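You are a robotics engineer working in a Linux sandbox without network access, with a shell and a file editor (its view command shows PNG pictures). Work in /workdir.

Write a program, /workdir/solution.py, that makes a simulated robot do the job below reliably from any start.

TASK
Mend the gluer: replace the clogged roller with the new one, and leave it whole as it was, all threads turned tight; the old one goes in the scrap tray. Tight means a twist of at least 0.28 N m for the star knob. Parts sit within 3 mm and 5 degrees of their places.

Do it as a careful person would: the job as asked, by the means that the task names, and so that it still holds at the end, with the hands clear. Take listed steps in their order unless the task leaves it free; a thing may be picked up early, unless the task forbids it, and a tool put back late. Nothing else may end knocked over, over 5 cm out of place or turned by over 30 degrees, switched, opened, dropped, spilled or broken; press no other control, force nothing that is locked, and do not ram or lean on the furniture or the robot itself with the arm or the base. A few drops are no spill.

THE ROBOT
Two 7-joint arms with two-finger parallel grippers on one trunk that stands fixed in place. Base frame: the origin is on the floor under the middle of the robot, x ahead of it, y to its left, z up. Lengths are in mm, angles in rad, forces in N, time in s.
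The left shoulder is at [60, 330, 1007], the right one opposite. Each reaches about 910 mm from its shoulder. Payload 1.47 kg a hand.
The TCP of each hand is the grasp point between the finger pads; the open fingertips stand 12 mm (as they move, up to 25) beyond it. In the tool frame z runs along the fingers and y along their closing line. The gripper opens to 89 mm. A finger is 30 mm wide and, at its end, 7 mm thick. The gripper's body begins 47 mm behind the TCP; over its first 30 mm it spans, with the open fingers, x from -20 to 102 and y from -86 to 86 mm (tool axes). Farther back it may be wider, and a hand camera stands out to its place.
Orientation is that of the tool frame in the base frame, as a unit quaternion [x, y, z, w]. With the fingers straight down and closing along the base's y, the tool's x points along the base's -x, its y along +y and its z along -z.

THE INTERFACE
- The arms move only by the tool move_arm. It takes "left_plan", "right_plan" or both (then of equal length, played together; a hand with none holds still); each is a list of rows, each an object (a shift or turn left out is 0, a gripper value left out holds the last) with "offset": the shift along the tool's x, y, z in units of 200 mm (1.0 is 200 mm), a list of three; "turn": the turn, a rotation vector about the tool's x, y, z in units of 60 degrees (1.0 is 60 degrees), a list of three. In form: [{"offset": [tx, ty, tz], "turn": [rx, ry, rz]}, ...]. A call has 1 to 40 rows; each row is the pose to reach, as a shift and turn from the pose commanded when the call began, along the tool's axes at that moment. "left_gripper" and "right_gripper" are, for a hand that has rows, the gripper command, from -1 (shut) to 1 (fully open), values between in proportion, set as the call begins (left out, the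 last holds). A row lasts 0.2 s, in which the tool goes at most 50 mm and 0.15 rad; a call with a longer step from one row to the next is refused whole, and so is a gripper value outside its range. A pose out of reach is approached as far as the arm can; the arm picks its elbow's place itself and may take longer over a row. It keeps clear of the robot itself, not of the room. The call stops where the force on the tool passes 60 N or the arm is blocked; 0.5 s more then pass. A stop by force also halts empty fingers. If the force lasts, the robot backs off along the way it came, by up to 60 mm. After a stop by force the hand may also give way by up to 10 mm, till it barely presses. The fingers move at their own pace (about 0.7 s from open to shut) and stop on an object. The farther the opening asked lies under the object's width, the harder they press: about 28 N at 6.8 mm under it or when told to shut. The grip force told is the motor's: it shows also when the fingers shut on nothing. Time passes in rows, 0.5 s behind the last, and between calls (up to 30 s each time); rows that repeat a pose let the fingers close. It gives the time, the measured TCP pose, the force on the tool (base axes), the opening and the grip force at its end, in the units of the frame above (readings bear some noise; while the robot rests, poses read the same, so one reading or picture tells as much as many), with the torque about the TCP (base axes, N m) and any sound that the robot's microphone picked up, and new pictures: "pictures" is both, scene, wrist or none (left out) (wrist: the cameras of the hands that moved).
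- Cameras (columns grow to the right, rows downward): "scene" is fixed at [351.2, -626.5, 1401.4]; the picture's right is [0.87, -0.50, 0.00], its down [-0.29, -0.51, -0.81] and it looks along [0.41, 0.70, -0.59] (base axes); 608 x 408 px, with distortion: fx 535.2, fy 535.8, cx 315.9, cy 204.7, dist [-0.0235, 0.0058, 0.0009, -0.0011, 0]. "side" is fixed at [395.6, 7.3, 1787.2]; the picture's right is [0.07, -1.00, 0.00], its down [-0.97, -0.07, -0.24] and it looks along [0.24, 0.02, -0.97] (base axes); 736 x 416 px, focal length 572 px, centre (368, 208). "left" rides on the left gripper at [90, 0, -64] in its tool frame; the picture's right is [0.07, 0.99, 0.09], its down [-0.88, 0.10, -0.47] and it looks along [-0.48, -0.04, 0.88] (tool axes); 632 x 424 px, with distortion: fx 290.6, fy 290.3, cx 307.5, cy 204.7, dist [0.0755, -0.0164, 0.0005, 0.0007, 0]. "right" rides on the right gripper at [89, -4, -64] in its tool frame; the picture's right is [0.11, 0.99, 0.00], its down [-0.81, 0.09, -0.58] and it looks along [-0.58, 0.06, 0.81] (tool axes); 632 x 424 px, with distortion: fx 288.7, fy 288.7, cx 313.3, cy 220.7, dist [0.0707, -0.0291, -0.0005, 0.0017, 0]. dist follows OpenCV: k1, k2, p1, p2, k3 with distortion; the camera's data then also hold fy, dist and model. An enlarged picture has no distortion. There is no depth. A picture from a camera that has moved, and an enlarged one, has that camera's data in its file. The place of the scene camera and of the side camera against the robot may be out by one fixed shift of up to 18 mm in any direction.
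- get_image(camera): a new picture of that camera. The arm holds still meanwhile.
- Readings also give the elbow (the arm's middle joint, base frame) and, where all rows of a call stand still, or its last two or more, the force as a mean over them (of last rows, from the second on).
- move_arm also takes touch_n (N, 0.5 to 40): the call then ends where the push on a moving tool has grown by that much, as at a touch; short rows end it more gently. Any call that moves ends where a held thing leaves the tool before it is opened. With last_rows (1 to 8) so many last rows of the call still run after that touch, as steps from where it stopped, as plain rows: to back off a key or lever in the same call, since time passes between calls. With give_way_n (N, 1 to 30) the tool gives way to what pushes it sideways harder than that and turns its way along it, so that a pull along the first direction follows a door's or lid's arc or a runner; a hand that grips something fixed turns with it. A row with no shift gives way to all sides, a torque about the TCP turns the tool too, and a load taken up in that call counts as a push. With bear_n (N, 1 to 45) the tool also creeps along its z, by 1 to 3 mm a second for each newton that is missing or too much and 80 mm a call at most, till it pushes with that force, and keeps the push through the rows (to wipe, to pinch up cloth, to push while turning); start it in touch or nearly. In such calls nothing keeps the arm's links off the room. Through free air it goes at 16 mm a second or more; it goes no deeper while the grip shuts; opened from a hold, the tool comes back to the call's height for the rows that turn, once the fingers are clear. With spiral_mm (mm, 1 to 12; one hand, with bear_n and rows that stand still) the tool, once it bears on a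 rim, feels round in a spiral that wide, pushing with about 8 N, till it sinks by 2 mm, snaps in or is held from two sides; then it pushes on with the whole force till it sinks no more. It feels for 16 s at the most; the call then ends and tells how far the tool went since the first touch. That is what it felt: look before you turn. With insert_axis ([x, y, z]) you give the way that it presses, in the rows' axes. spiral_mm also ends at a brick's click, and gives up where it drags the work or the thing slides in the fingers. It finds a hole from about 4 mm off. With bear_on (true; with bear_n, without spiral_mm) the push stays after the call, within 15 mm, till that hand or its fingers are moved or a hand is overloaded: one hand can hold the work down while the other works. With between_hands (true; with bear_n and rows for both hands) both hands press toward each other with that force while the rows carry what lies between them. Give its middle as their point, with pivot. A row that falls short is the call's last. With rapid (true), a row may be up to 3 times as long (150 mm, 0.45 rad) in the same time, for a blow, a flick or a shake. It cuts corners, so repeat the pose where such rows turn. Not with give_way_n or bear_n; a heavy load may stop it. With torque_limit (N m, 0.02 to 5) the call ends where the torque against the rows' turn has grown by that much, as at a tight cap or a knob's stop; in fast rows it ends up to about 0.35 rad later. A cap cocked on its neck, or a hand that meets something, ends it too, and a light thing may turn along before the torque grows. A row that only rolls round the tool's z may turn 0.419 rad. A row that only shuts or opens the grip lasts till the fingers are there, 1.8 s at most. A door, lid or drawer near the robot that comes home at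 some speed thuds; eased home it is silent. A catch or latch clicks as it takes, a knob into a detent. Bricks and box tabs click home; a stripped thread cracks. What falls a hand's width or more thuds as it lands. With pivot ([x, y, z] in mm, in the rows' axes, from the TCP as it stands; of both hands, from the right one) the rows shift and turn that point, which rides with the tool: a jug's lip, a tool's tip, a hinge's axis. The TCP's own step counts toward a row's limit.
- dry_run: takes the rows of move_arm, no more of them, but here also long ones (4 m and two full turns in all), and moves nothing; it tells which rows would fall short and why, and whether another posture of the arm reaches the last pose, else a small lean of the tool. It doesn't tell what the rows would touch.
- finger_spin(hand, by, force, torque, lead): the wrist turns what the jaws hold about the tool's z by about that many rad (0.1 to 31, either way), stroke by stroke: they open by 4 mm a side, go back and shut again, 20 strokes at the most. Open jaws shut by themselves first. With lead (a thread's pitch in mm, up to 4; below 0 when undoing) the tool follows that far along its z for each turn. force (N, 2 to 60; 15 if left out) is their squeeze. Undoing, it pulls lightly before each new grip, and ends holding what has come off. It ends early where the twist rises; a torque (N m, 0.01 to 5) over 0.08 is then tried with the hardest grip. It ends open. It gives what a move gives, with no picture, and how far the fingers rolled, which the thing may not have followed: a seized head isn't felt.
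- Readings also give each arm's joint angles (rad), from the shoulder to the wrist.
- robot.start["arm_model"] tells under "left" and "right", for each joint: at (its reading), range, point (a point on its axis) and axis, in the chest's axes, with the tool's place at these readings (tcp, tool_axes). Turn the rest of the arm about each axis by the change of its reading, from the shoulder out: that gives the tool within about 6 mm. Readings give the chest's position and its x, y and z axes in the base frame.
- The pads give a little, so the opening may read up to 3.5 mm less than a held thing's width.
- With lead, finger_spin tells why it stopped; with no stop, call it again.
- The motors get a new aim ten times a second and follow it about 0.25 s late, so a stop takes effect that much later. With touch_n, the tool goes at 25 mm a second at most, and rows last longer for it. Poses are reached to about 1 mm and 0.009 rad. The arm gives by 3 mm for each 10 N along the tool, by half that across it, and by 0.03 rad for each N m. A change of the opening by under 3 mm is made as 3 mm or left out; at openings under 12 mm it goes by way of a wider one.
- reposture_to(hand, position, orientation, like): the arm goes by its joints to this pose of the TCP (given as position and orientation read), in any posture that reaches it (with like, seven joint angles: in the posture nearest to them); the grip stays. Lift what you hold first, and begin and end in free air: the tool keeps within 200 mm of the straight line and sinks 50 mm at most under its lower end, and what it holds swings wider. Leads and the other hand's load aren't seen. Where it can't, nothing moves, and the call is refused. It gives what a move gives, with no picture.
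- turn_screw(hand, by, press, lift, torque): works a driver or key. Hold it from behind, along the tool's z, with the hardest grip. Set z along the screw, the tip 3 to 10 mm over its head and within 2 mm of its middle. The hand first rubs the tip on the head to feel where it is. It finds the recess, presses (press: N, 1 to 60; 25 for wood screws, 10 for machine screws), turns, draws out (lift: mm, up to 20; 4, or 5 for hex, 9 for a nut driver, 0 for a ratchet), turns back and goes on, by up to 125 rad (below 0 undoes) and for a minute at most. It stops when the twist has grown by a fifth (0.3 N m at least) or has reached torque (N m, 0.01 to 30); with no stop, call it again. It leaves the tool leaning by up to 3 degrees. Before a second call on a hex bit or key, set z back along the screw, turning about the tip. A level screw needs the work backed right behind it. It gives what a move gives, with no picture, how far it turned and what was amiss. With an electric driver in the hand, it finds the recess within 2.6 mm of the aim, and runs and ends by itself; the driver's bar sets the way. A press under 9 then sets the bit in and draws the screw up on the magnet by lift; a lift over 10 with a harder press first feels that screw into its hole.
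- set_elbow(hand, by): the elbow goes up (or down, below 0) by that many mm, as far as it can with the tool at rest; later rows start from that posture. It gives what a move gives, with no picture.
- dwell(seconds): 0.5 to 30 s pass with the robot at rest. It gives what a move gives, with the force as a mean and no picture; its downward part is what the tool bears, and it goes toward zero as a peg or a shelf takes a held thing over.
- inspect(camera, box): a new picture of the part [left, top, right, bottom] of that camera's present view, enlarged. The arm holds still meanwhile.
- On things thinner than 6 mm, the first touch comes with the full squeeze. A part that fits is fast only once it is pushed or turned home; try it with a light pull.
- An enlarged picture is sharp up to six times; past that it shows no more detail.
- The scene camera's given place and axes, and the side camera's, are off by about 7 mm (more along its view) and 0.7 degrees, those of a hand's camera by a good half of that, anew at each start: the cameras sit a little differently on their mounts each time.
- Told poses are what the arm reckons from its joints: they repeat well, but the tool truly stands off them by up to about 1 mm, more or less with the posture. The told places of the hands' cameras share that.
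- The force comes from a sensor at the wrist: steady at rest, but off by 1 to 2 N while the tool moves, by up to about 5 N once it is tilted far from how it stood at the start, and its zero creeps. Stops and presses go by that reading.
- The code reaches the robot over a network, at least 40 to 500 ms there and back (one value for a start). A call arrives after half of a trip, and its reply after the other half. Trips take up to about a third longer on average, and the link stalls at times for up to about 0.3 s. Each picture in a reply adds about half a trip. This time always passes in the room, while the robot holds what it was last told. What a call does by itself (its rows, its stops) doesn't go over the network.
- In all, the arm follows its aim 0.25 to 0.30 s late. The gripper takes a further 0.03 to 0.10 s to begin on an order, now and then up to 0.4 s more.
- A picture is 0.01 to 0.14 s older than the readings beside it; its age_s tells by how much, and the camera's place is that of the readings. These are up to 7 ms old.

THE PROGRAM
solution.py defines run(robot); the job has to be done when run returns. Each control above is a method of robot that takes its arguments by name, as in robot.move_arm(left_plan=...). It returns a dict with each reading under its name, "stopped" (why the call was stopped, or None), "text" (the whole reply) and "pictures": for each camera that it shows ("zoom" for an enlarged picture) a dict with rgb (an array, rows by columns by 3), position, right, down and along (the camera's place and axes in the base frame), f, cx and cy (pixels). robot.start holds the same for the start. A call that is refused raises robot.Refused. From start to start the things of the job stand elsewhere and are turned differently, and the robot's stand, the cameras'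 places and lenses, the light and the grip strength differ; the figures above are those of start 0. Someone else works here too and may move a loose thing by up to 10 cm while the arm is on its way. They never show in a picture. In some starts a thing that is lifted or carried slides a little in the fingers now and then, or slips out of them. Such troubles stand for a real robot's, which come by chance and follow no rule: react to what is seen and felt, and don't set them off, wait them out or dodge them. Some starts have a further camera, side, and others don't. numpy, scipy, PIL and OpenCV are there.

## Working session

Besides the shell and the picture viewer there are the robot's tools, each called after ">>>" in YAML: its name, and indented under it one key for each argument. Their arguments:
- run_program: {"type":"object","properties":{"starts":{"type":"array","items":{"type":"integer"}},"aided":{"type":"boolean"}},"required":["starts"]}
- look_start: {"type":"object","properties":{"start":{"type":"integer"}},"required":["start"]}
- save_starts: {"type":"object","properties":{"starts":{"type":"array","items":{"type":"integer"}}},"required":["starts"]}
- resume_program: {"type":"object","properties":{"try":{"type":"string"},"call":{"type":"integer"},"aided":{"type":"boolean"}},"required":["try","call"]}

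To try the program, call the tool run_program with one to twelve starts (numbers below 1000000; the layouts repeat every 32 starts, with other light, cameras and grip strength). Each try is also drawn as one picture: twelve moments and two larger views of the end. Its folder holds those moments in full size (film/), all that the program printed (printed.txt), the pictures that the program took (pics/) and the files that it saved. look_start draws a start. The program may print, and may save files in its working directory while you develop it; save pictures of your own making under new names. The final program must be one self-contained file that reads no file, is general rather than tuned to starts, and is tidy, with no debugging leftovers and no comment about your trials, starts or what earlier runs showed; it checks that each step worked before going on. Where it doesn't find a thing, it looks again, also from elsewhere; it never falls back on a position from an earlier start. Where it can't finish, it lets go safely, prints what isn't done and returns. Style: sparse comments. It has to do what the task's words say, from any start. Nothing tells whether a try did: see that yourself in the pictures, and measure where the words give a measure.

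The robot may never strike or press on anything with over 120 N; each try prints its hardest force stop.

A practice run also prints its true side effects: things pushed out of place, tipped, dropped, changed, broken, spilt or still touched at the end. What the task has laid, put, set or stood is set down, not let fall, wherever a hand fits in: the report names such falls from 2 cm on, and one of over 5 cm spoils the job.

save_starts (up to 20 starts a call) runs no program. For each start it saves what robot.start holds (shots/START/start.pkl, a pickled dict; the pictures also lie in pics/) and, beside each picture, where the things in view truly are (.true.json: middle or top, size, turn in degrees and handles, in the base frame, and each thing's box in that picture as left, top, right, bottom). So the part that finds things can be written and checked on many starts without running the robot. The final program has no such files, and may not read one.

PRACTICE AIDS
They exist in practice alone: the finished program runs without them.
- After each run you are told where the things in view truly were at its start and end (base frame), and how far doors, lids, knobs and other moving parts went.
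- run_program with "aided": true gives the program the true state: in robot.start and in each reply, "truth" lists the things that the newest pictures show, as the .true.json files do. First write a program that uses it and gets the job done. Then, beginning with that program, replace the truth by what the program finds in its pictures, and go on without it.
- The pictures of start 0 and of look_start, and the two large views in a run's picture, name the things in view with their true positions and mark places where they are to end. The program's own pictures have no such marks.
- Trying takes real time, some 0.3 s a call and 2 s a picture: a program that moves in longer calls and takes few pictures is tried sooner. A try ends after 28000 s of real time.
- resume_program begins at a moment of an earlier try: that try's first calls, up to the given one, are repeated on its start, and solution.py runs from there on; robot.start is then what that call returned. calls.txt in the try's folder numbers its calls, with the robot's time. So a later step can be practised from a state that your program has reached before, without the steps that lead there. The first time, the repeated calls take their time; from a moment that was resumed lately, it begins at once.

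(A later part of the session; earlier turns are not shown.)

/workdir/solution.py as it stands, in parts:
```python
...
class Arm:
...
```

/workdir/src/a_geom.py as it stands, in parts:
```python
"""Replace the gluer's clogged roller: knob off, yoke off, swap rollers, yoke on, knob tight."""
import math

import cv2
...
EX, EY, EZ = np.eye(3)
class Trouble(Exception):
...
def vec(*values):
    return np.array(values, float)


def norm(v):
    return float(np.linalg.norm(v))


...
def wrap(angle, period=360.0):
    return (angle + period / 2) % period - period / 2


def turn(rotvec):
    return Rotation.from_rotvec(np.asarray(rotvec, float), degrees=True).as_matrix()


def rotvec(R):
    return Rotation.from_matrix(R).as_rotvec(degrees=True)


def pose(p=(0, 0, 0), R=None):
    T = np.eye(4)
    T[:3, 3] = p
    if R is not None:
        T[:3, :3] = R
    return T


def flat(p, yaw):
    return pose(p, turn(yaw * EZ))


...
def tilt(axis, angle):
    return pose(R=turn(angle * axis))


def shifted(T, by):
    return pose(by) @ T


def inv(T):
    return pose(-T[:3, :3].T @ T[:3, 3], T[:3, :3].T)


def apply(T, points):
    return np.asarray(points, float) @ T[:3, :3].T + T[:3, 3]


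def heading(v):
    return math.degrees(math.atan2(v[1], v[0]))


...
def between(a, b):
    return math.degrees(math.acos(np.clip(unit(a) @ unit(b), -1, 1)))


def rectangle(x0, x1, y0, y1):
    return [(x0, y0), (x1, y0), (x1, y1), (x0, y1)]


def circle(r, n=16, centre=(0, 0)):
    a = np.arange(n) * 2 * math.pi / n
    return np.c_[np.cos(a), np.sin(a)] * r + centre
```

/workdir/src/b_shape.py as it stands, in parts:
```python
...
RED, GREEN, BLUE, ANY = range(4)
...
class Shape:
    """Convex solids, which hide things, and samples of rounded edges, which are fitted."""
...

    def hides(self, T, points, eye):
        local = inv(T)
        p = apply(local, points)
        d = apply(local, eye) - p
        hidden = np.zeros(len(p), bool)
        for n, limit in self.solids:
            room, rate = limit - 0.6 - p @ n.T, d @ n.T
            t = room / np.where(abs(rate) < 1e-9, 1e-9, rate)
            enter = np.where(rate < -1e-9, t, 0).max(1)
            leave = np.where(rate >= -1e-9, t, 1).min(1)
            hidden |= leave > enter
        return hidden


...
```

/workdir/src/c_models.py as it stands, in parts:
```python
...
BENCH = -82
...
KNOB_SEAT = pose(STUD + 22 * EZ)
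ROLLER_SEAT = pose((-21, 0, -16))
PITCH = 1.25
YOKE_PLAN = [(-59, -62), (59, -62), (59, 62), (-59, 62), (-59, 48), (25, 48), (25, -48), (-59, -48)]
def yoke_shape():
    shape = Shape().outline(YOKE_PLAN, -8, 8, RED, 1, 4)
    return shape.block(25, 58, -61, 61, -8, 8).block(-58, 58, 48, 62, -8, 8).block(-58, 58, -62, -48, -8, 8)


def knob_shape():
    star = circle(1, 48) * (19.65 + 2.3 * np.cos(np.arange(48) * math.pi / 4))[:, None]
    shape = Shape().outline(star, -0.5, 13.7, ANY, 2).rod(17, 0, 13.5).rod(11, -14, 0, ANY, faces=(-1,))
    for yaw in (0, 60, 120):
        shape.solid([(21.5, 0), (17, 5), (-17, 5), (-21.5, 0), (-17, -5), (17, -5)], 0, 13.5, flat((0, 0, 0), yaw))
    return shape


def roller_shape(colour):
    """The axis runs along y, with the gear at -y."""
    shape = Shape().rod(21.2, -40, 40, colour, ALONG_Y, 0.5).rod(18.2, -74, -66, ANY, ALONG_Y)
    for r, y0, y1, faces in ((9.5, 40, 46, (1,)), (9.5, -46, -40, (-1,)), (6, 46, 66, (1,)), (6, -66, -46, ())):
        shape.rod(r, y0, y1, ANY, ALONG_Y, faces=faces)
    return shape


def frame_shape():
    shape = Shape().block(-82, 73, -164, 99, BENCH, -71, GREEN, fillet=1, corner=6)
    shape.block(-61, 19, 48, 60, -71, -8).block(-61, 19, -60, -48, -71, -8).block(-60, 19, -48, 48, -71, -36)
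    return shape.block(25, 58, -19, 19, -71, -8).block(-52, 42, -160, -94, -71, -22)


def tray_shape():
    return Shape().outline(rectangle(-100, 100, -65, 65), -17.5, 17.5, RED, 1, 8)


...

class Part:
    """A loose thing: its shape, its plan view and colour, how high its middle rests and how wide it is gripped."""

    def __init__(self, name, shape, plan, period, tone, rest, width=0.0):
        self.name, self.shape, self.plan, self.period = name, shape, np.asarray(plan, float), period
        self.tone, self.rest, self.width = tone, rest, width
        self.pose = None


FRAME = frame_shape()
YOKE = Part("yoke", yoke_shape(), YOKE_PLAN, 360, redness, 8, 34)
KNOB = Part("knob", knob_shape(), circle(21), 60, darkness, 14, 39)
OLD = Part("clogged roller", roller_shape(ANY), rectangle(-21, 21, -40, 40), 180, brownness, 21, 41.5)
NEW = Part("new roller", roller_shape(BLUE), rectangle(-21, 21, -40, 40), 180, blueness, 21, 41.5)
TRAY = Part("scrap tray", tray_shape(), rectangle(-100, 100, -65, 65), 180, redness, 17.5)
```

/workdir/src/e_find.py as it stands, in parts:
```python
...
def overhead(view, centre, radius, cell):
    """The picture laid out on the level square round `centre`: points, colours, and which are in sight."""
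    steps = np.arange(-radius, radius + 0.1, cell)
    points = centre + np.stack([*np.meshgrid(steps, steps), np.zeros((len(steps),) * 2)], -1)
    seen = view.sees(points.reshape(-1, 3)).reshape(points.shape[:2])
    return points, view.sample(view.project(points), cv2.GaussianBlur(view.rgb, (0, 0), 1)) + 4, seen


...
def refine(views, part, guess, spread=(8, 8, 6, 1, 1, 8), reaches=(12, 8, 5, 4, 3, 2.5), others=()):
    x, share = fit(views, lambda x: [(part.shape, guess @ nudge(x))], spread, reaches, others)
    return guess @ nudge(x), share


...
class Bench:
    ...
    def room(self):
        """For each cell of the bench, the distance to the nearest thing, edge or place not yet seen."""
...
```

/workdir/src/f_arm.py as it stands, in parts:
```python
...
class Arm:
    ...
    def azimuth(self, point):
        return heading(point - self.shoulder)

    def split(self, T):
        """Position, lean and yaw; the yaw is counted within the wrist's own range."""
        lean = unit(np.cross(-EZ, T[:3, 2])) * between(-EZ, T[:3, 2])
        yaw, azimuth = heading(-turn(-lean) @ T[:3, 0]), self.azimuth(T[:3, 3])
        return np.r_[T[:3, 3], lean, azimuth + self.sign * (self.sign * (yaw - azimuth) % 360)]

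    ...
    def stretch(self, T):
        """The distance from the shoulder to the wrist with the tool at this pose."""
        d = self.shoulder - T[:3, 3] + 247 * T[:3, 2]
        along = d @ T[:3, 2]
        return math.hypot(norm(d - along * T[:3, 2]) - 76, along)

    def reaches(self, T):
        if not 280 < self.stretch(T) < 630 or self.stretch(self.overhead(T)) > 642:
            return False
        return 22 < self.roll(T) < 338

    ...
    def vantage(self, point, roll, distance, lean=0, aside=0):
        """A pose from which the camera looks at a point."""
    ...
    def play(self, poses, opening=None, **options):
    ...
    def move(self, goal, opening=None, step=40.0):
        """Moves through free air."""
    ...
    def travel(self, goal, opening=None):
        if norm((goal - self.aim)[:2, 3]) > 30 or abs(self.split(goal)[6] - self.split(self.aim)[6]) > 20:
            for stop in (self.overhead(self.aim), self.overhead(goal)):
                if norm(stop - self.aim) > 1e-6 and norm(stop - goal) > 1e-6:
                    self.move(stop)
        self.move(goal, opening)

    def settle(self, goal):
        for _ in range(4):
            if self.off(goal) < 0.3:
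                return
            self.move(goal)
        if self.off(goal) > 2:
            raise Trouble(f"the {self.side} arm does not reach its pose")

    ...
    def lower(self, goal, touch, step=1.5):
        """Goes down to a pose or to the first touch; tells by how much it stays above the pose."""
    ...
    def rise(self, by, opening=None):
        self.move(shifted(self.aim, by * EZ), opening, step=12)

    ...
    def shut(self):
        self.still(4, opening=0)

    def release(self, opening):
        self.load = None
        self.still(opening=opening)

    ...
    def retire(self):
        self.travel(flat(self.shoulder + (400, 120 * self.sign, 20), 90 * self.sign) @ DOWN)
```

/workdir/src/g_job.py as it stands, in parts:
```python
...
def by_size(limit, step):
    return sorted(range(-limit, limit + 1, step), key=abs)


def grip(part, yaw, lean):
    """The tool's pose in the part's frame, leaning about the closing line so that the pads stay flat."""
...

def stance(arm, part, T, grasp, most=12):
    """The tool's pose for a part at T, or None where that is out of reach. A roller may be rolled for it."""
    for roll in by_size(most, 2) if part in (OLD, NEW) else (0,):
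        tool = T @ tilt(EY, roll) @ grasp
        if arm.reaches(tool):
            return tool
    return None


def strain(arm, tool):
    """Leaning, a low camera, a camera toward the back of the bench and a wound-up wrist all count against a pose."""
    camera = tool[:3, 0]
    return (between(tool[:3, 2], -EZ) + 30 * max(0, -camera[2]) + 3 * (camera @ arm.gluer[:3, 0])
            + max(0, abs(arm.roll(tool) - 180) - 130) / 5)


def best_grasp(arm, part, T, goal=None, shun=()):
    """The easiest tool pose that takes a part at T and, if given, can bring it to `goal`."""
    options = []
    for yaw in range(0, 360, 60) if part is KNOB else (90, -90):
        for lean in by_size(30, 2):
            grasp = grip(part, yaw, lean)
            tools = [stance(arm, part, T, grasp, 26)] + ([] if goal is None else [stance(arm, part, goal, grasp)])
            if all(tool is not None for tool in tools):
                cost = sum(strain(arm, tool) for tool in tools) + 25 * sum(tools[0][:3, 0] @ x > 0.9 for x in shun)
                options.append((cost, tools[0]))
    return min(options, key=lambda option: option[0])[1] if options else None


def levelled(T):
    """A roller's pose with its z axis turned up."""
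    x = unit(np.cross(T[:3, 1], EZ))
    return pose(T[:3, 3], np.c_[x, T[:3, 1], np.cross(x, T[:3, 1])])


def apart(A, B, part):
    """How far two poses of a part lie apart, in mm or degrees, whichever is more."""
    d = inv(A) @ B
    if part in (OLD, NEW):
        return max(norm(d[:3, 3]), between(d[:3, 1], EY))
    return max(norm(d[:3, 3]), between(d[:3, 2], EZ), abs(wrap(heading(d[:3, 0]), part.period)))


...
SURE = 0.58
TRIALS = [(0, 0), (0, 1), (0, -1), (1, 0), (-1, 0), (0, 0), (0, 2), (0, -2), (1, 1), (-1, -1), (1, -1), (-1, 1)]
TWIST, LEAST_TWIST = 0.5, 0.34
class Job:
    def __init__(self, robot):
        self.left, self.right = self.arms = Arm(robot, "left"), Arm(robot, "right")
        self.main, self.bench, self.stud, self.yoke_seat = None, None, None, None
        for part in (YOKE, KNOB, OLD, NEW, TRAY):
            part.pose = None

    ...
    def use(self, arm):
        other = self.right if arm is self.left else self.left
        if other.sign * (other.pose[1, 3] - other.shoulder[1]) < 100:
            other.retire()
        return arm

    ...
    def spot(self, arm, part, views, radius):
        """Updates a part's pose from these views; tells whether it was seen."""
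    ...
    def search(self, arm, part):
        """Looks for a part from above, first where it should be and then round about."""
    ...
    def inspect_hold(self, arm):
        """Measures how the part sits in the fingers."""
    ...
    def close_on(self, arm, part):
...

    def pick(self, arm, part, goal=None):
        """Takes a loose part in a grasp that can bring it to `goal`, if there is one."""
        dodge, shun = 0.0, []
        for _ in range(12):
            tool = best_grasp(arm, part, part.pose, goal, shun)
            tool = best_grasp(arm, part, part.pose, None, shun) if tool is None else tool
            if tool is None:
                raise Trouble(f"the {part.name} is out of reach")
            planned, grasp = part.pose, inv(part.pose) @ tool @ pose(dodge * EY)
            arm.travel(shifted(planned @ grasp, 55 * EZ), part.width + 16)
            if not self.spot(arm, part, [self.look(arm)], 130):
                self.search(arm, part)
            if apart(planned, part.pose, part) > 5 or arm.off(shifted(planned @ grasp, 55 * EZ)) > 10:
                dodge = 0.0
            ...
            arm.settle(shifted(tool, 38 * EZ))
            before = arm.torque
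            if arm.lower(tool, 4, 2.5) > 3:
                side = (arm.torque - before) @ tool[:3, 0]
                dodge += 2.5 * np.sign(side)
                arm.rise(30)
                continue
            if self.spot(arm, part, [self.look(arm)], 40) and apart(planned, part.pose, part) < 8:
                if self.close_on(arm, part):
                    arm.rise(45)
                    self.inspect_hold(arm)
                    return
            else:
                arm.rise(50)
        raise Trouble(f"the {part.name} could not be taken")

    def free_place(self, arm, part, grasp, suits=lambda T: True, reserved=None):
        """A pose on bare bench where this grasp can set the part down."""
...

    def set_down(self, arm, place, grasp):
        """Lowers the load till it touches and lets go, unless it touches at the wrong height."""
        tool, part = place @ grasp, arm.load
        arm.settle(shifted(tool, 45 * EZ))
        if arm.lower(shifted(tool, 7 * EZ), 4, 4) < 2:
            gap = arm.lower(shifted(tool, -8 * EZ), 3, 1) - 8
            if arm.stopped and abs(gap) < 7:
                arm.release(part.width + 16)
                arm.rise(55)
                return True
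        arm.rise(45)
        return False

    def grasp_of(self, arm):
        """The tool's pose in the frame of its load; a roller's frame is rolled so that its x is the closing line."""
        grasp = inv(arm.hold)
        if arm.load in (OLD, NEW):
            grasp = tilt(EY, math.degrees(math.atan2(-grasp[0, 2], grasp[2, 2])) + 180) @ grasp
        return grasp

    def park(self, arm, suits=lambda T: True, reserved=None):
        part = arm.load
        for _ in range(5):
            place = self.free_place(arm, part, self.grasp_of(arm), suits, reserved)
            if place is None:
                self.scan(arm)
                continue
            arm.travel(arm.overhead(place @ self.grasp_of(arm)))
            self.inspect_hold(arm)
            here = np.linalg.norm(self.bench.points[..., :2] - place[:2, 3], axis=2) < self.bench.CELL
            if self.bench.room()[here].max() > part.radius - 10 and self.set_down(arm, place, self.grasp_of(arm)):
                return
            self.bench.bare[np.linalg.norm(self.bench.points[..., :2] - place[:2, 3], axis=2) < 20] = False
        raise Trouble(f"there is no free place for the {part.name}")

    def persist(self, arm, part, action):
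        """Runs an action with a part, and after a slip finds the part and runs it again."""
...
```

```bash
cd /workdir && python3 - <<'E'
s=open('src/a_geom.py').read()
s=s.replace("import math\n","import copy\nimport math\n")
open('src/a_geom.py','w').write(s)
s=open('src/b_shape.py').read()
s=s.replace('''    def hides(self''','''    def grown(self, by):
        shape = Shape()
        shape.solids = [(n, limit + by) for n, limit in self.solids]
        return shape

    def hides(self''')
open('src/b_shape.py','w').write(s)
s=open('src/c_models.py').read()
a=s.index("class Part:")
s=s[:a]+'''class Part:
    """A loose thing: its shape, its plan view and colour, and where it was last seen.

    `rest` is the height of its middle over the bench, `width` where it is gripped, `radius` the room it needs.
    """

    def __init__(self, name, shape, plan, period, tone, rest, width=0.0, radius=0.0):
        self.name, self.shape, self.plan, self.period = name, shape, np.asarray(plan, float), period
        self.tone, self.rest, self.width, self.radius = tone, rest, width, radius
        self.envelope = shape.grown(6)
        self.pose = None


FRAME = frame_shape()
YOKE = Part("yoke", yoke_shape(), YOKE_PLAN, 360, redness, 8, 34, 90)
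KNOB = Part("knob", knob_shape(), circle(21), 60, darkness, 14, 39, 50)
OLD = Part("clogged roller", roller_shape(ANY), rectangle(-21, 21, -40, 40), 180, brownness, 21, 41.5, 85)
NEW = Part("new roller", roller_shape(BLUE), rectangle(-21, 21, -40, 40), 180, blueness, 21, 41.5, 85)
TRAY = Part("scrap tray", tray_shape(), rectangle(-100, 100, -65, 65), 180, redness, 17.5)
'''
open('src/c_models.py','w').write(s)
s=open('src/g_job.py').read()
a=s.index("def stance("); b=s.index("def strain(")
s=s[:a]+'''def stance(arm, part, T, grasp, most=12):
    """The tool's pose for a part at T. A roller is rolled about its axis as far as the reach needs it."""
    tools = [T @ tilt(EY, roll) @ grasp for roll in (by_size(most, 2) if part in (OLD, NEW) else (0,))]
    return next((tool for tool in tools if arm.reaches(tool)), min(tools, key=arm.stretch))


'''+s[b:]
a=s.index("def best_grasp("); b=s.index("def levelled(")
s=s[:a]+'''def best_grasp(arm, part, T, goals=(), shun=()):
    """The easiest tool pose that takes a part at T and can bring it to the goals, or None."""
    options = []
    for spin, yaw in [(spin, 0) for spin in range(0, 360, 60)] if part is KNOB else [(0, 90), (0, -90)]:
        for lean in by_size(30, 2):
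            grasp = grip(part, yaw, lean)
            tools = [stance(arm, part, T @ tilt(EZ, spin), grasp, 26)] + [stance(arm, part, G, grasp) for G in goals]
            if all(arm.reaches(tool) for tool in tools):
                cost = sum(strain(arm, tool) for tool in tools) + 25 * sum(tools[0][:3, 0] @ x > 0.9 for x in shun)
                options.append((cost, tools[0]))
    return min(options, key=lambda option: option[0])[1] if options else None


'''+s[b:]
s=s.replace("def pick(self, arm, part, goal=None):","def pick(self, arm, part, goals=()):").replace("can bring it to `goal`, if there is one.","can bring it to the goals, if there is one. Tells where it lay.")
s=s.replace("part.pose, goal, shun)","part.pose, goals, shun)").replace("part.pose, None, shun)","part.pose, (), shun)")
s=s.replace('''                if self.close_on(arm, part):
                    arm.rise(45)
                    self.inspect_hold(arm)
                    return
''','''                lay = part.pose
                if self.close_on(arm, part):
                    arm.rise(45)
                    self.inspect_hold(arm)
                    return lay
''')
s=s.replace('''            grasp = tilt(EY, math.degrees(math.atan2(-grasp[0, 2], grasp[2, 2])) + 180) @ grasp
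''','''            grasp = tilt(EY, math.degrees(math.atan2(-grasp[0, 2], grasp[2, 2])) + 180) @ grasp
        elif arm.load is KNOB:
            grasp = tilt(EZ, -60 * round((heading(grasp[:3, 1]) - 90) / 60)) @ grasp
''').replace("""The tool's pose in the frame of its load; a roller's frame is rolled so that its x is the closing line.""","""The tool's pose in the frame of its load, as that frame is turned for `grip`.""")
s+='''
    def insert(self, arm, seat, clear, touch):
        """Lowers the load into its seat; where it stops short, tries again a little to one side."""
        part = arm.load
        for offset in TRIALS:
            target = seat @ pose(1.3 * vec(*offset, 0))
            arm.travel(shifted(stance(arm, part, target, self.grasp_of(arm)), clear * EZ))
            self.inspect_hold(arm)
            tool = stance(arm, part, target, self.grasp_of(arm))
            arm.settle(shifted(tool, clear * EZ))
            if arm.lower(shifted(tool, -4 * EZ), touch) < 4 + 2.5:
                arm.release(part.width + 14)
                arm.rise(55)
                return
            arm.rise(tool[2, 3] + clear - arm.pose[2, 3])
        raise Trouble(f"the {part.name} does not go into its seat")

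    def is_seated(self, arm, part, seat):
        part.pose = seat
        return self.spot(arm, part, [self.look(arm)], 60) and apart(part.pose, seat, part) < 3

    # ------------------------------------------------------------ the knob on its thread

    def stroke_ends(self, centre):
        middle = self.main.azimuth(centre) + 180
        return [flat(centre, middle + end) for end in (-60, 60)]

    def knob_grasp(self):
        """The grasp with the least lean that keeps a whole stroke in reach."""
        for lean in range(0, 31, 2):
            if all(self.main.reaches(end @ grip(KNOB, 0, lean)) for end in self.stroke_ends(KNOB.pose[:3, 3])):
                return grip(KNOB, 0, lean)
        raise Trouble("the knob is out of reach")

    def grip_knob(self, way, grasp):
        """Grips the knob on two flats near the start of a stroke; tells how far it can be turned from there."""
        arm = self.main
        for _ in range(3):
            start = self.stroke_ends(KNOB.pose[:3, 3])[way < 0]
            lost = (way * heading((inv(start) @ KNOB.pose)[:3, 0]) + 10) % 60 - 10
            tool = start @ tilt(EZ, way * lost) @ grasp
            if norm(tool[:3, 3] - arm.pose[:3, 3]) > 15:
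                arm.travel(shifted(tool, 40 * EZ), 60)
                arm.lower(tool, 4, 2.5)
            else:
                arm.move(tool)
            arm.settle(tool)
            self.idle_torque = arm.torque[2]
            arm.shut()
            if abs(arm.width - KNOB.width) < 2:
                return way * (120 - lost)
            arm.release(60)
            arm.rise(55)
            self.spot(arm, KNOB, [self.look(arm)], 20)
        raise Trouble("the knob could not be gripped")

    def turn_knob(self, by, step, **options):
        """Turns the gripped knob along its thread, and learns from the arm's give where the stud is."""
        arm, centre, yaw = self.main, KNOB.pose[:3, 3].copy(), heading(KNOB.pose[:3, 0])
        before, angles = arm.pose, np.linspace(0, by, min(38, math.ceil(abs(by) / step)) + 1)[1:]
        arm.play([flat(centre + a / 360 * PITCH * EZ, a) @ pose(-centre) @ arm.aim for a in [*angles, by, by]], **options)
        turned = heading((arm.pose @ inv(before))[:3, 0])
        if abs(turned) > 80:
            R = turn(turned * EZ)[:2, :2]
            pivot = np.linalg.solve(np.eye(2) - R, arm.pose[:2, 3] - R @ before[:2, 3])
            centre[:2] += np.clip(0.7 * (pivot - centre[:2]), -1, 1)
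        KNOB.pose = flat(centre + turned / 360 * PITCH * EZ, yaw + turned)

    def knob_is_free(self):
        arm = self.main
        height, aim = arm.pose[2, 3], arm.aim
        arm.play([shifted(aim, dz * EZ) for dz in (2, 4, 4, 4)])
        return arm.pose[2, 3] - height > 2.8

    def unscrew(self):
        arm, grasp = self.main, self.knob_grasp()
        for _ in range(36):
            self.turn_knob(self.grip_knob(1, grasp), 7.5, torque_limit=1.5)
            tool = arm.pose
            if not arm.stopped and self.knob_is_free():
                arm.load, arm.hold = KNOB, inv(tool) @ KNOB.pose
                self.thread_end = KNOB.pose[:3, 3]
                self.inspect_hold(arm)
                self.thread_end = self.thread_end + np.clip((tool @ arm.hold)[:3, 3] - self.thread_end, -1.5, 1.5)
                return arm.rise(35)
            arm.release(60)
        raise Trouble("the knob does not come off")

    def start_thread(self):
        """Sets the knob on the stud and turns it till it holds against a light pull."""
        arm = self.main
        for offset in TRIALS:
            place = self.stroke_ends(self.thread_end + 1.5 * vec(*offset, 0))[1]
            arm.travel(shifted(place @ self.grasp_of(arm), 12 * EZ))
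            self.inspect_hold(arm)
            tool = place @ self.grasp_of(arm)
            arm.settle(shifted(tool, 8 * EZ))
            if arm.lower(shifted(tool, -5 * EZ), 3, 0.8) < 5 + 4:
                self.turn_knob(-120, 5, torque_limit=0.25)
                engaged = KNOB.pose
                if not self.knob_is_free():
                    arm.release(60)
                    KNOB.pose = engaged
                    return
            arm.rise(12)
        raise Trouble("the knob does not take the thread")

    def twist(self):
        arm = self.main
        return arm.torque[2] - self.idle_torque + np.cross(arm.pose[:3, 3] - KNOB.pose[:3, 3], arm.force)[2] / 1000

    def snug(self):
        """Turns on in small steps till the twist is reached or the jaws give; tells the highest twist."""
        most = 0.0
        for step in range(30):
            self.turn_knob(-1.2, 1.2)
            most = max(most, self.twist())
            if most >= TWIST or self.main.width > KNOB.width + 1.5 or (step >= 10 and most < 0.1):
                break
        return most

    def tighten(self):
        arm, grasp = self.main, self.knob_grasp()
        seat = (arm.gluer @ KNOB_SEAT)[2, 3]
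        for _ in range(36):
            self.turn_knob(self.grip_knob(-1, grasp), 7.5 if KNOB.pose[2, 3] > seat + 3 else 3, torque_limit=0.2)
            twist = self.snug() if arm.stopped else 0.0
            arm.release(60)
            if twist >= LEAST_TWIST:
                arm.rise(55)
                return twist
        raise Trouble("the knob does not get tight")

    # ------------------------------------------------------------ the steps

    def knob_off(self):
        arm = self.main

        def action():
            if self.thread_end is None:
                self.unscrew()
            else:
                self.pick(arm, KNOB)
            yoke_grasp = inv(arm.gluer) @ best_grasp(arm, YOKE, arm.gluer)
            self.park(arm, reserved=self.free_place(arm, YOKE, yoke_grasp))

        self.persist(arm, KNOB, action)

    def yoke_off(self):
        arm, YOKE.pose = self.main, self.main.gluer

        def action():
            lay = self.pick(arm, YOKE)
            if self.yoke_seat is None:
                self.yoke_seat = flat(lay[:3, 3], heading(lay[:3, 0])) if apart(lay, arm.gluer, YOKE) < 4 else arm.gluer
            self.park(arm)

        self.persist(arm, YOKE, action)

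    def tray_place(self, arm):
        """Where in the tray the held roller goes, and the tool's pose for that."""
        floor = np.r_[TRAY.pose[:2, 3], arm.gluer[2, 3] + BENCH + 4 + OLD.rest]
        yaws = [heading(TRAY.pose[:3, 1]) + end + skew for end in (0, 180) for skew in (0, -15, 15)]
        tools = [stance(arm, OLD, flat(floor, yaw), self.grasp_of(arm), 20) for yaw in yaws]
        return min(tools, key=lambda tool: strain(arm, tool) + 100 * (not arm.reaches(tool))
                   + 30 * abs(tool[:3, 1] @ TRAY.pose[:3, 0]) + abs(arm.roll(tool) - arm.roll(arm.aim)) / 20)

    def lay_in_tray(self, arm):
        for _ in range(6):
            planned = TRAY.pose
            arm.travel(arm.overhead(self.tray_place(arm)))
            self.inspect_hold(arm)
            if not self.spot(arm, TRAY, [self.look(arm)], 130):
                self.search(arm, TRAY)
            if apart(planned, TRAY.pose, TRAY) < 10 and self.set_down(arm, self.tray_place(arm)):
                return
        raise Trouble("the clogged roller could not be laid in the tray")

    def is_in_tray(self, arm):
        self.search(arm, TRAY)
        self.search(arm, OLD)
        ends = apply(inv(TRAY.pose) @ OLD.pose, [(0, -70, 0), (0, 62, 0)])
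        return bool((abs(ends) < (100, 65, 25)).all())

    def scrap_old_roller(self):
        arm = self.use(self.left)
        OLD.pose = arm.gluer @ ROLLER_SEAT
        TRAY.pose = arm.gluer @ pose((20, 270, BENCH + TRAY.rest))
        self.search(arm, TRAY)

        def action():
            for _ in range(3):
                self.pick(arm, OLD)
                self.lay_in_tray(arm)
                if self.is_in_tray(arm):
                    return
            raise Trouble("the clogged roller does not stay in the tray")

        self.persist(arm, OLD, action)

    def put_back(self, arm, part, seat, clear, touch):
        """Takes a part, by way of the bench if it needs another grasp, and seats it."""
        for _ in range(4):
            self.pick(arm, part, [seat])
            if arm.stretch(stance(arm, part, seat, self.grasp_of(arm))) > 636:
                self.park(arm, lambda T: best_grasp(arm, part, T, [seat]) is not None)
                continue
            self.insert(arm, seat, clear, touch)
            if self.is_seated(arm, part, seat):
                return
        raise Trouble(f"the {part.name} does not sit right")

    def fit_new_roller(self):
        arm = self.use(self.right)
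        NEW.pose = arm.gluer @ pose((20, -300, BENCH + 30))
        self.search(arm, NEW)
        self.persist(arm, NEW, lambda: self.put_back(arm, NEW, arm.gluer @ ROLLER_SEAT, 30, 4))

    def yoke_on(self):
        arm = self.use(self.main)
        self.persist(arm, YOKE, lambda: self.put_back(arm, YOKE, self.yoke_seat, 33, 7))

    def knob_on(self):
        arm = self.main

        def action():
            self.pick(arm, KNOB, self.stroke_ends(self.thread_end))
            self.start_thread()

        self.persist(arm, KNOB, action)
        print(f"The knob is tight at {self.tighten():.2f} N m.")

    def check(self):
        arm, G = self.main, self.main.gluer
        views = []
        for roll in (120, 240):
            arm.travel(arm.vantage(G[:3, 3], roll, 120), WIDEST)
            views.append(arm.look())
        seats = {YOKE: G, NEW: G @ ROLLER_SEAT, KNOB: flat(apply(G, KNOB_SEAT[:3, 3]), heading(KNOB.pose[:3, 0]))}
        for part, seat in seats.items():
            others = [(FRAME, G)] + [(p.shape, T) for p, T in seats.items() if p is not part]
            T, share = refine(views, part, seat, others=others)
            if share < SURE or norm((T - seat)[:3, 3]) > 3:
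                raise Trouble(f"the {part.name} does not sit in its place")

    def withdraw(self):
        """Sets down whatever is still held and takes both hands away."""
        for arm in sorted(self.arms, key=lambda arm: arm.load is None):
            for action in (lambda: arm.load and self.park(arm), lambda: arm.release(max(60, arm.width)),
                           lambda: arm.gluer is None or arm.retire()):
                try:
                    action()
                except (Trouble, arm.robot.Refused) as trouble:
                    print(f"While withdrawing: {trouble}.")


def run(robot):
    job = Job(robot)
    steps = [("find and measure the gluer", job.prepare), ("take the knob off", job.knob_off),
             ("take the yoke off", job.yoke_off), ("scrap the clogged roller", job.scrap_old_roller),
             ("fit the new roller", job.fit_new_roller), ("put the yoke back", job.yoke_on),
             ("turn the knob tight", job.knob_on), ("check the gluer", job.check)]
    try:
        while steps:
            steps[0][1]()
            steps.pop(0)
        print("The gluer is mended.")
    except (Trouble, robot.Refused) as trouble:
        print(f"Stopped: {trouble}. Not done: {', '.join(name for name, _ in steps)}.")
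    job.withdraw()
'''
s=s.replace("self.main, self.bench, self.stud, self.yoke_seat = None, None, None, None","self.main = self.bench = self.thread_end = self.yoke_seat = self.idle_torque = None")
s=s.replace('''    def set_down(self, arm, place, grasp):
        """Lowers the load till it touches and lets go, unless it touches at the wrong height."""
        tool, part = place @ grasp, arm.load
''','''    def set_down(self, arm, tool):
        """Lowers the load till it touches and lets go, unless it touches at the wrong height."""
        part = arm.load
''').replace("self.set_down(arm, place, self.grasp_of(arm))","self.set_down(arm, place @ self.grasp_of(arm))")
open('src/g_job.py','w').write(s)
E
cat > dbg.py <<'E'


# ================= debug layer (development only)
import sys, time, pickle, traceback
np.set_printoptions(precision=1, suppress=True, linewidth=220)
LOG = open('log.txt', 'w'); S = dict(n=0, truth={}, job=None, t=0, views=[])
def log(*a): print(*a, file=LOG, flush=True)
def callers():
    f = sys._getframe(2); names = []
    while f and len(names) < 9:
        n = f.f_code.co_name
        if n not in ('<lambda>', 'action', 'persist', 'wrapper', 'run', '_run', '<module>', '<genexpr>', '<listcomp>', 'play'): names.append(n)
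        if n in ('run', '_run'): break
        f = f.f_back
    return '<'.join(names[:4])
def rel(arm, T):
    if arm.gluer is None: return T[:3, 3]
    return (inv(arm.gluer) @ T)[:3, 3]
_read = Arm.read
def read(self, reply):
    r = _read(self, reply)
    if 'text' in reply and hasattr(self, 'aim'):
        S['n'] += 1; S['t'] = reply['time']
        extra = [l for l in reply['text'].split('\n') if l and not l.startswith(('left_', 'right_', 'chest', 'time', 'left joints', 'right joints'))]
        log('%3d %6.1f %s %-42s' % (S['n'], reply['time'], self.side[0], callers()), rel(self, self.pose), 'roll %.0f lean %.0f st %.0f q7 %.1f' % (self.roll(self.pose), between(self.pose[:3, 2], -EZ), self.stretch(self.pose), reply[self.side + '_joint angles'][6]),
            'w', self.width, 'f', self.force, 'tq %.2f %.2f %.2f' % tuple(self.torque), *[e[:170] for e in extra])
    for t in reply.get('truth', []) or []:
        if 'centre' in t: S['truth'][t['name']] = (S['n'], t)
    return r
Arm.read = read
NAMES = {'yoke': 'bearing yoke', 'knob': 'star knob', 'clogged roller': 'clogged roller', 'new roller': 'roller', 'scrap tray': 'scrap tray'}
def versus(part):
    if part.pose is None: return ''
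    own = 'at %s yaw %.1f tilt %.1f' % (part.pose[:3, 3], heading(part.pose[:3, 0]), between(part.pose[:3, 2], EZ))
    if NAMES[part.name] not in S['truth']: return own
    n, t = S['truth'][NAMES[part.name]]
    U = flat(t['centre'], t['yaw'] + (90 if part in (YOKE, OLD, NEW) else 0))
    if part in (OLD, NEW): U = U @ pose((0, 5, 0))
    return own + ' ERR %s %.1f (tilt %s age %d)' % (part.pose[:3, 3] - U[:3, 3], wrap(heading(part.pose[:3, 0]) - heading(U[:3, 0]), 360 if part in (OLD, NEW) else part.period), t['tilt'], S['n'] - n)
_fit = fit
def fit(*a, **k):
    r = _fit(*a, **k); S.setdefault('shares', []).append(round(r[1], 2)); return r
def traced(name, show):
    f = getattr(Job, name)
    def wrapper(self, *a, **k):
        S['job'] = self; n0 = len(S.setdefault('shares', [])); t = time.process_time()
        part = next((x for x in a if isinstance(x, Part)), None) or next((x.load for x in a if isinstance(x, Arm)), None)
        r = f(self, *a, **k)
        log('      >>', name, part.name if part else '', show(self, a, r, part), S['shares'][n0:][-14:], 'cpu %.1f' % (time.process_time() - t))
        return r
    setattr(Job, name, wrapper)
traced('spot', lambda j, a, r, p: '%s %s' % (r, versus(p)))
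traced('inspect_hold', lambda j, a, r, p: '%s hold %s %s' % (r, a[0].hold[:3, 3], versus(p)))
traced('calibrate', lambda j, a, r, p: 'G %s %.1f fix %s %s' % (a[0].gluer[:3, 3], heading(a[0].gluer[:3, 0]), a[0].fix[:3, 3], rotvec(a[0].fix[:3, :3])))
traced('free_place', lambda j, a, r, p: None if r is None else '%s room %.0f' % (rel(a[0], r), j.bench.room()[np.linalg.norm(j.bench.points[..., :2] - r[:2, 3], axis=2) < 4].max()))
traced('turn_knob', lambda j, a, r, p: 'by %.1f knob %s twist %.2f' % (a[0], np.round(rel(j.main, KNOB.pose), 2).tolist(), j.twist()))
_look = Arm.look
def look(self):
    v = _look(self)
    S['views'].append(dict(n=S['n'], who=callers(), side=self.side, given=v.given, fix=v.fix, focal=v.focal, centre=v.centre, dist=v.dist, jpg=cv2.imencode('.png', v.rgb.astype(np.uint8))[1], tool=self.pose, w=self.width, G=self.gluer,
                           load=self.load.name if self.load else None, hold=self.hold, poses={p.name: p.pose for p in (YOKE, KNOB, OLD, NEW, TRAY)}, truth={k: t for k, (n, t) in S['truth'].items() if n == S['n']}))
    return v
Arm.look = look
_run = run
def run(robot):
    t = time.time()
    try:
        _run(robot)
    except Exception:
        log(traceback.format_exc()); print(traceback.format_exc()[-700:])
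    finally:
        pickle.dump(S['views'], open('views.pkl', 'wb'))
        log('calls', S['n'], 'pictures', len(S['views']), 'sim', S['t'], 'real %.0f' % (time.time() - t))
E
cat > build.sh <<'E'
#!/bin/bash
# build.sh [final]
cd /workdir
python3 - "$1" <<'P'
import glob,sys
s='\n\n'.join(open(f).read().strip('\n')+'\n' for f in sorted(glob.glob('src/*.py')))
if sys.argv[1]!='final': s+=open('dbg.py').read()
open('solution.py','w').write(s); compile(s,'solution.py','exec'); print(len(s.split('\n')),'lines')
P
E
chmod +x build.sh; ./build.sh; sed -i 's/\[a-e\]_/[a-g]_/' dev.py
```

```text
1323 lines
```

>>> run_program:
  starts: [0]
  aided: true

```text
start 0: the program ran to its end; ended at 453 s after 216 calls; force stops 0; side effects: none; picture: runs/014_start0/film.png
truly, at the start (base frame, mm): roller middle [696.0, -246.0, 768.0], turned -38.0 degrees; bearing yoke middle [635.0, 66.0, 822.0], turned -94.0 degrees; star knob middle [677.0, 63.0, 845.0], turned -130.0 degrees; clogged roller middle [614.0, 63.0, 806.0], turned -94.0 degrees; cem scrap top [660.0, 324.0, 744.0], turned -105.0 degrees; scrap tray middle [660.0, 324.0, 758.0], turned -105.0 degrees
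truly, at the end (base frame, mm): roller middle [696.0, -246.0, 768.0], turned -38.0 degrees; bearing yoke middle [635.0, 66.0, 822.0], turned -94.0 degrees; star knob middle [626.0, 540.0, 754.0], turned -44.0 degrees; clogged roller middle [614.0, 63.0, 806.0], turned -94.0 degrees; cem scrap top [660.0, 324.0, 744.0], turned -105.0 degrees; scrap tray middle [660.0, 324.0, 758.0], turned -105.0 degrees; roller cradle middle [689.0, -246.0, 758.0], turned -95.0 degrees
Stopped: there is no free place for the knob. Not done: take the knob off, take the yoke off, scrap the clogged roller, fit the new roller, put the yoke back, turn the knob tight, check the gluer.
```

```bash
cd /workdir && ls runs/014_start0 && cut -c1-230 runs/014_start0/log.txt | awk 'NR<=62' ; wc -l src/*.py
```

```text
calls.txt
film
film.png
log.txt
pics
printed.txt
solution.py
views.pkl
  1    2.5 l unfold<find_gluer<prepare                  [ 499.9  249.9 1029.6] roll 20 lean 0 st 458 q7 -2.8 w 88.8 f [-0.1  0.   0.1] tq 0.00 -0.02 0.01
  2    4.9 r unfold<find_gluer<prepare                  [ 499.5 -249.4 1029.7] roll 20 lean 0 st 459 q7 -2.8 w 88.8 f [ 0.  -0.2 -0.3] tq 0.03 0.00 0.00
  3    5.8 l move<find_gluer<prepare                    [ 500.   249.7 1030. ] roll 20 lean 0 st 459 q7 -2.8 w 88.8 f [-0.1 -0.1  0.1] tq 0.02 -0.01 0.00
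  4    6.8 l still<look<look<find_gluer                 [ 500.1  249.8 1030. ] roll 20 lean 0 st 459 q7 -2.8 w 88.8 f [-0.1 -0.   0.1] tq 0.01 0.00 0.00
  5    8.8 l move<find_gluer<prepare                    [ 500.2  250.1 1030. ] roll 20 lean 0 st 458 q7 -2.8 w 88.8 f [-0.1  0.1  0.1] tq -0.01 -0.01 0.00
  6   11.9 l move<travel<retire<use                     [-199.1  369.3  204.2] roll 73 lean 0 st 435 q7 -1.8 w 88.8 f [-0.1 -0.2  0.2] tq 0.03 0.00 0.01
  7   14.3 r move<travel<calibrate<prepare              [-41.7 -33.9 118.4] roll 30 lean 25 st 488 q7 -2.6 w 88.8 f [-0.3  0.   0.3] tq 0.01 -0.05 0.00
  8   16.1 r still<look<look<calibrate                  [-41.7 -34.9 118.4] roll 30 lean 25 st 486 q7 -2.6 w 88.8 f [-0.1 -0.6 -0.1] tq 0.08 -0.03 0.02
  9   19.6 r move<travel<calibrate<prepare              [ -6.5  -5.8 109.2] roll 100 lean 4 st 619 q7 -1.5 w 88.8 f [ 0.1 -0.1  0. ] tq 0.01 0.00 0.01
 10   20.6 r still<look<look<calibrate                  [ -6.7  -5.8 109.1] roll 100 lean 4 st 618 q7 -1.5 w 88.8 f [ 0.1 -0.1 -0.1] tq 0.03 0.03 0.01
 11   24.1 r move<travel<calibrate<prepare              [ 11.9 -37.3 135.4] roll 167 lean 16 st 617 q7 -0.4 w 88.8 f [ 0.7 -0.5 -0.7] tq 0.08 0.11 0.01
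 12   25.1 r still<look<look<calibrate                  [ 11.6 -37.2 135.5] roll 167 lean 16 st 617 q7 -0.4 w 88.8 f [ 0.2 -0.1 -0.1] tq 0.01 0.02 0.02
 13   28.7 r move<travel<calibrate<prepare              [ -9.7  -8.  119.1] roll 240 lean 6 st 609 q7 0.9 w 88.8 f [ 0.1 -1.1 -0.4] tq 0.16 -0.01 0.02
 14   29.7 r still<look<look<calibrate                  [-10.3  -7.9 119.3] roll 240 lean 6 st 608 q7 0.9 w 88.8 f [ 0.1 -0.7 -0.2] tq 0.12 0.00 0.02
 15   33.0 r move<travel<calibrate<prepare              [-29.8  17.3 115. ] roll 307 lean 16 st 613 q7 2.1 w 88.8 f [-0.2 -0.6 -0.5] tq 0.07 -0.04 0.02
 16   34.0 r still<look<look<calibrate                  [-29.6  17.1 115.4] roll 307 lean 16 st 613 q7 2.1 w 88.8 f [-0.2 -0.5 -0.4] tq 0.09 -0.03 0.03
      >> calibrate  G [635.3  65.8 822.2] -4.6 fix [1.5 0.2 9.7] [ 0.  -0.2  0.1] [0.23, 0.97, 0.96] cpu 0.6
 17   40.2 r move<travel<retire<use                     [-117.4 -451.1  191.5] roll 110 lean 2 st 421 q7 -0.8 w 88.8 f [ 0.  -0.4 -0.7] tq 0.06 0.02 0.00
 18   41.8 r move<travel<retire<use                     [-132.  -529.5  203.8] roll 73 lean 0 st 434 q7 -1.4 w 88.8 f [-0.2 -0.1 -0.1] tq 0.01 -0.03 0.00
 19   45.8 l move<travel<calibrate<prepare              [-50.4  19.6 116.9] roll 30 lean 25 st 422 q7 -2.6 w 88.8 f [ 0.3 -0.1  0. ] tq 0.01 0.03 0.00
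 20   46.8 l still<look<look<calibrate                  [-50.7  19.6 117.2] roll 30 lean 25 st 422 q7 -2.6 w 88.8 f [ 0.1  0.  -0.2] tq -0.01 0.02 -0.02
 21   50.5 l move<travel<calibrate<prepare              [ -0.6   0.2 110.7] roll 100 lean 0 st 580 q7 -1.5 w 88.8 f [ 0.1 -0.2  0.4] tq 0.02 0.02 0.00
 22   51.5 l still<look<look<calibrate                  [ -0.5   0.7 110.2] roll 100 lean 0 st 579 q7 -1.5 w 88.8 f [ 0.  -0.   0.1] tq -0.01 0.03 0.00
 23   55.0 l move<travel<calibrate<prepare              [ 13.8  34.1 134. ] roll 167 lean 15 st 596 q7 -0.5 w 88.8 f [-0.2  0.  -0.1] tq 0.00 -0.01 0.00
 24   56.0 l still<look<look<calibrate                  [ 13.7  34.  134.2] roll 167 lean 15 st 596 q7 -0.5 w 88.8 f [-0.2 -0.  -0.1] tq -0.01 -0.02 0.01
 25   59.5 l move<travel<calibrate<prepare              [ -1.    0.5 120.8] roll 240 lean 0 st 582 q7 0.8 w 88.8 f [-0.1 -0.1  0.1] tq 0.01 0.00 -0.01
 26   60.5 l still<look<look<calibrate                  [ -1.    0.4 120.9] roll 240 lean 0 st 583 q7 0.8 w 88.8 f [ 0.1 -0.1  0.1] tq 0.01 0.01 0.00
 27   64.0 l move<travel<calibrate<prepare              [-10.4 -29.3 115.9] roll 308 lean 15 st 590 q7 2.1 w 88.8 f [ 0.  -0.3  0.2] tq 0.04 0.01 0.00
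 28   64.9 l still<look<look<calibrate                  [-10.4 -29.3 116.4] roll 308 lean 15 st 590 q7 2.1 w 88.8 f [ 0.1 -0.1  0.2] tq 0.03 0.01 0.00
      >> calibrate  G [634.9  66.6 822.3] -3.8 fix [-1.7 -2.4  2.8] [-0.5  0.2 -0.1] [0.46, 0.96, 0.96] cpu 0.6
 29   71.2 l move<travel<scan<prepare                   [ -1.3 227.5 162.4] roll 132 lean 2 st 558 q7 -0.9 w 88.8 f [ 0.2  0.1 -0.1] tq -0.01 0.03 0.00
 30   72.6 l move<travel<scan<prepare                   [  0.5 259.5 167.8] roll 110 lean 0 st 565 q7 -1.3 w 88.8 f [0.1 0.  0.3] tq -0.01 0.03 -0.01
 31   73.6 l still<look<look<look                       [  0.5 259.6 167.9] roll 110 lean 0 st 565 q7 -1.3 w 88.8 f [ 0.1 -0.   0. ] tq 0.00 0.01 -0.01
 32   75.9 l move<travel<scan<prepare                   [ -8.2 516.2 167.3] roll 130 lean 2 st 612 q7 -1.0 w 88.8 f [0.5 0.1 0.5] tq -0.01 0.08 0.00
 33   76.9 l still<look<look<look                       [ -8.5 516.3 167. ] roll 130 lean 2 st 611 q7 -1.1 w 88.8 f [0.2 0.  0.1] tq 0.00 0.02 0.01
 34   80.2 l move<travel<scan<prepare                   [ -7.8 516.5 167.5] roll 50 lean 2 st 611 q7 -2.4 w 88.8 f [0.  0.  0.1] tq 0.00 0.01 0.00
 35   81.2 l still<look<look<look                       [ -7.7 516.  167.4] roll 50 lean 2 st 611 q7 -2.4 w 88.8 f [0.1 0.1 0.1] tq -0.01 0.01 -0.01
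 36   85.0 l move<travel<grip_knob<unscrew              [42.   0.2 82.9] roll 134 lean 0 st 613 q7 -0.9 w 88.8 f [0.5 0.2 0.2] tq -0.02 0.06 0.00
 37   86.5 l move<travel<grip_knob<unscrew              [42.5  0.  82.2] roll 133 lean 0 st 614 q7 -0.9 w 60.0 f [0.1 0.1 0. ] tq -0.02 0.01 0.00
 38   90.5 l lower<grip_knob<unscrew<knob_off           [42.  -0.7 43.3] roll 134 lean 0 st 605 q7 -0.9 w 60.0 f [0.1 0.  0.2] tq 0.00 0.03 0.01
 39   91.4 l move<settle<grip_knob<unscrew              [42.  -0.6 43.5] roll 134 lean 0 st 605 q7 -0.9 w 60.0 f [ 0.1 -0.   0.2] tq 0.01 0.04 0.00
 40   92.4 l move<settle<grip_knob<unscrew              [42.1 -0.6 42.4] roll 134 lean 0 st 605 q7 -0.9 w 60.0 f [0.1 0.  0.1] tq -0.01 0.03 0.00
 41   93.4 l move<settle<grip_knob<unscrew              [42.1 -0.6 42.4] roll 134 lean 0 st 605 q7 -0.9 w 60.0 f [0.1 0.  0.1] tq 0.01 0.02 0.00
 42   94.5 l move<settle<grip_knob<unscrew              [41.9  0.3 42.2] roll 134 lean 0 st 605 q7 -0.9 w 60.0 f [ 0.  -0.1  0. ] tq 0.03 0.02 0.00
 43   96.5 l still<shut<grip_knob<unscrew               [42.1  0.3 42.5] roll 134 lean 0 st 605 q7 -0.9 w 39.2 f [ 0.3 -0.1  0.2] tq 0.05 0.01 0.00
 44  100.6 l turn_knob<unscrew<knob_off                 [41.9 -1.  42.9] roll 240 lean 0 st 607 q7 0.8 w 39.2 f [-0.3 -1.   0.2] tq 0.30 -0.10 0.00
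      >> turn_knob  by 106.4 knob [42.36, -0.39, 22.96] twist 0.00 [] cpu 0.0
 45  102.2 l knob_is_free<unscrew<knob_off              [41.9 -1.  42.9] roll 240 lean 0 st 607 q7 0.8 w 39.2 f [ 1.1 -1.1 -7.9] tq 0.19 -0.20 0.00
 46  104.6 l still<release<unscrew<knob_off             [41.8 -0.9 42.8] roll 240 lean 0 st 607 q7 0.8 w 60.0 f [-0.1  0.  -0.2] tq 0.02 0.04 0.00
 47  109.0 l move<grip_knob<unscrew<knob_off            [42.9 -1.1 43.4] roll 120 lean 0 st 606 q7 -1.1 w 60.0 f [0.1 0.1 0.1] tq -0.03 0.01 0.01
 48  110.0 l move<settle<grip_knob<unscrew              [41.9 -0.4 43. ] roll 120 lean 0 st 605 q7 -1.1 w 60.0 f [ 0.2 -0.1  0.3] tq 0.02 0.04 -0.01
 49  111.0 l move<settle<grip_knob<unscrew              [41.8 -0.3 42.9] roll 120 lean 0 st 607 q7 -1.1 w 60.0 f [-0.1 -0.2  0.2] tq 0.02 0.00 0.00
 50  112.0 l move<settle<grip_knob<unscrew              [43.4 -0.1 43.3] roll 121 lean 0 st 605 q7 -1.1 w 60.0 f [ 0.1 -0.2  0.2] tq 0.02 0.02 -0.01
 51  112.9 l move<settle<grip_knob<unscrew              [41.8 -0.1 42.1] roll 120 lean 0 st 605 q7 -1.1 w 60.0 f [ 0.3 -0.2  0.2] tq 0.03 0.05 0.00
 52  114.7 l still<shut<grip_knob<unscrew               [42.3 -0.1 42.3] roll 120 lean 0 st 605 q7 -1.1 w 39.2 f [1.2 0.6 0.2] tq 0.00 0.00 0.01
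 53  119.1 l turn_knob<unscrew<knob_off                 [42.2 -0.8 43. ] roll 240 lean 0 st 605 q7 0.8 w 39.2 f [-0.8  3.3  1. ] tq -0.03 -0.02 -0.02
      >> turn_knob  by 119.9 knob [42.44, -0.44, 23.38] twist -0.02 [] cpu 0.0
 54  120.7 l knob_is_free<unscrew<knob_off              [42.2 -0.8 43. ] roll 240 lean 0 st 605 q7 0.8 w 39.2 f [ 1.7  2.4 -4.3] tq -0.08 -0.15 -0.01
 55  122.7 l still<release<unscrew<knob_off             [42.2 -0.8 43. ] roll 240 lean 0 st 605 q7 0.8 w 60.0 f [0.3 0.2 0.1] tq 0.00 0.02 -0.01
 56  127.0 l move<grip_knob<unscrew<knob_off            [42.7 -1.4 44. ] roll 120 lean 0 st 606 q7 -1.1 w 60.0 f [0.2 0.1 0.1] tq -0.01 0.02 0.00
 57  128.0 l move<settle<grip_knob<unscrew              [42.3  0.2 43. ] roll 120 lean 0 st 605 q7 -1.1 w 60.0 f [ 0.  -0.1  0.2] tq 0.01 0.00 0.00
 58  129.0 l move<settle<grip_knob<unscrew              [42.3 -0.9 43.1] roll 120 lean 0 st 606 q7 -1.1 w 60.0 f [ 0.1 -0.2  0.3] tq 0.03 0.02 0.00
   98 src/a_geom.py
   93 src/b_shape.py
   78 src/c_models.py
  131 src/d_view.py
  134 src/e_find.py
  146 src/f_arm.py
  563 src/g_job.py
 1243 total
```

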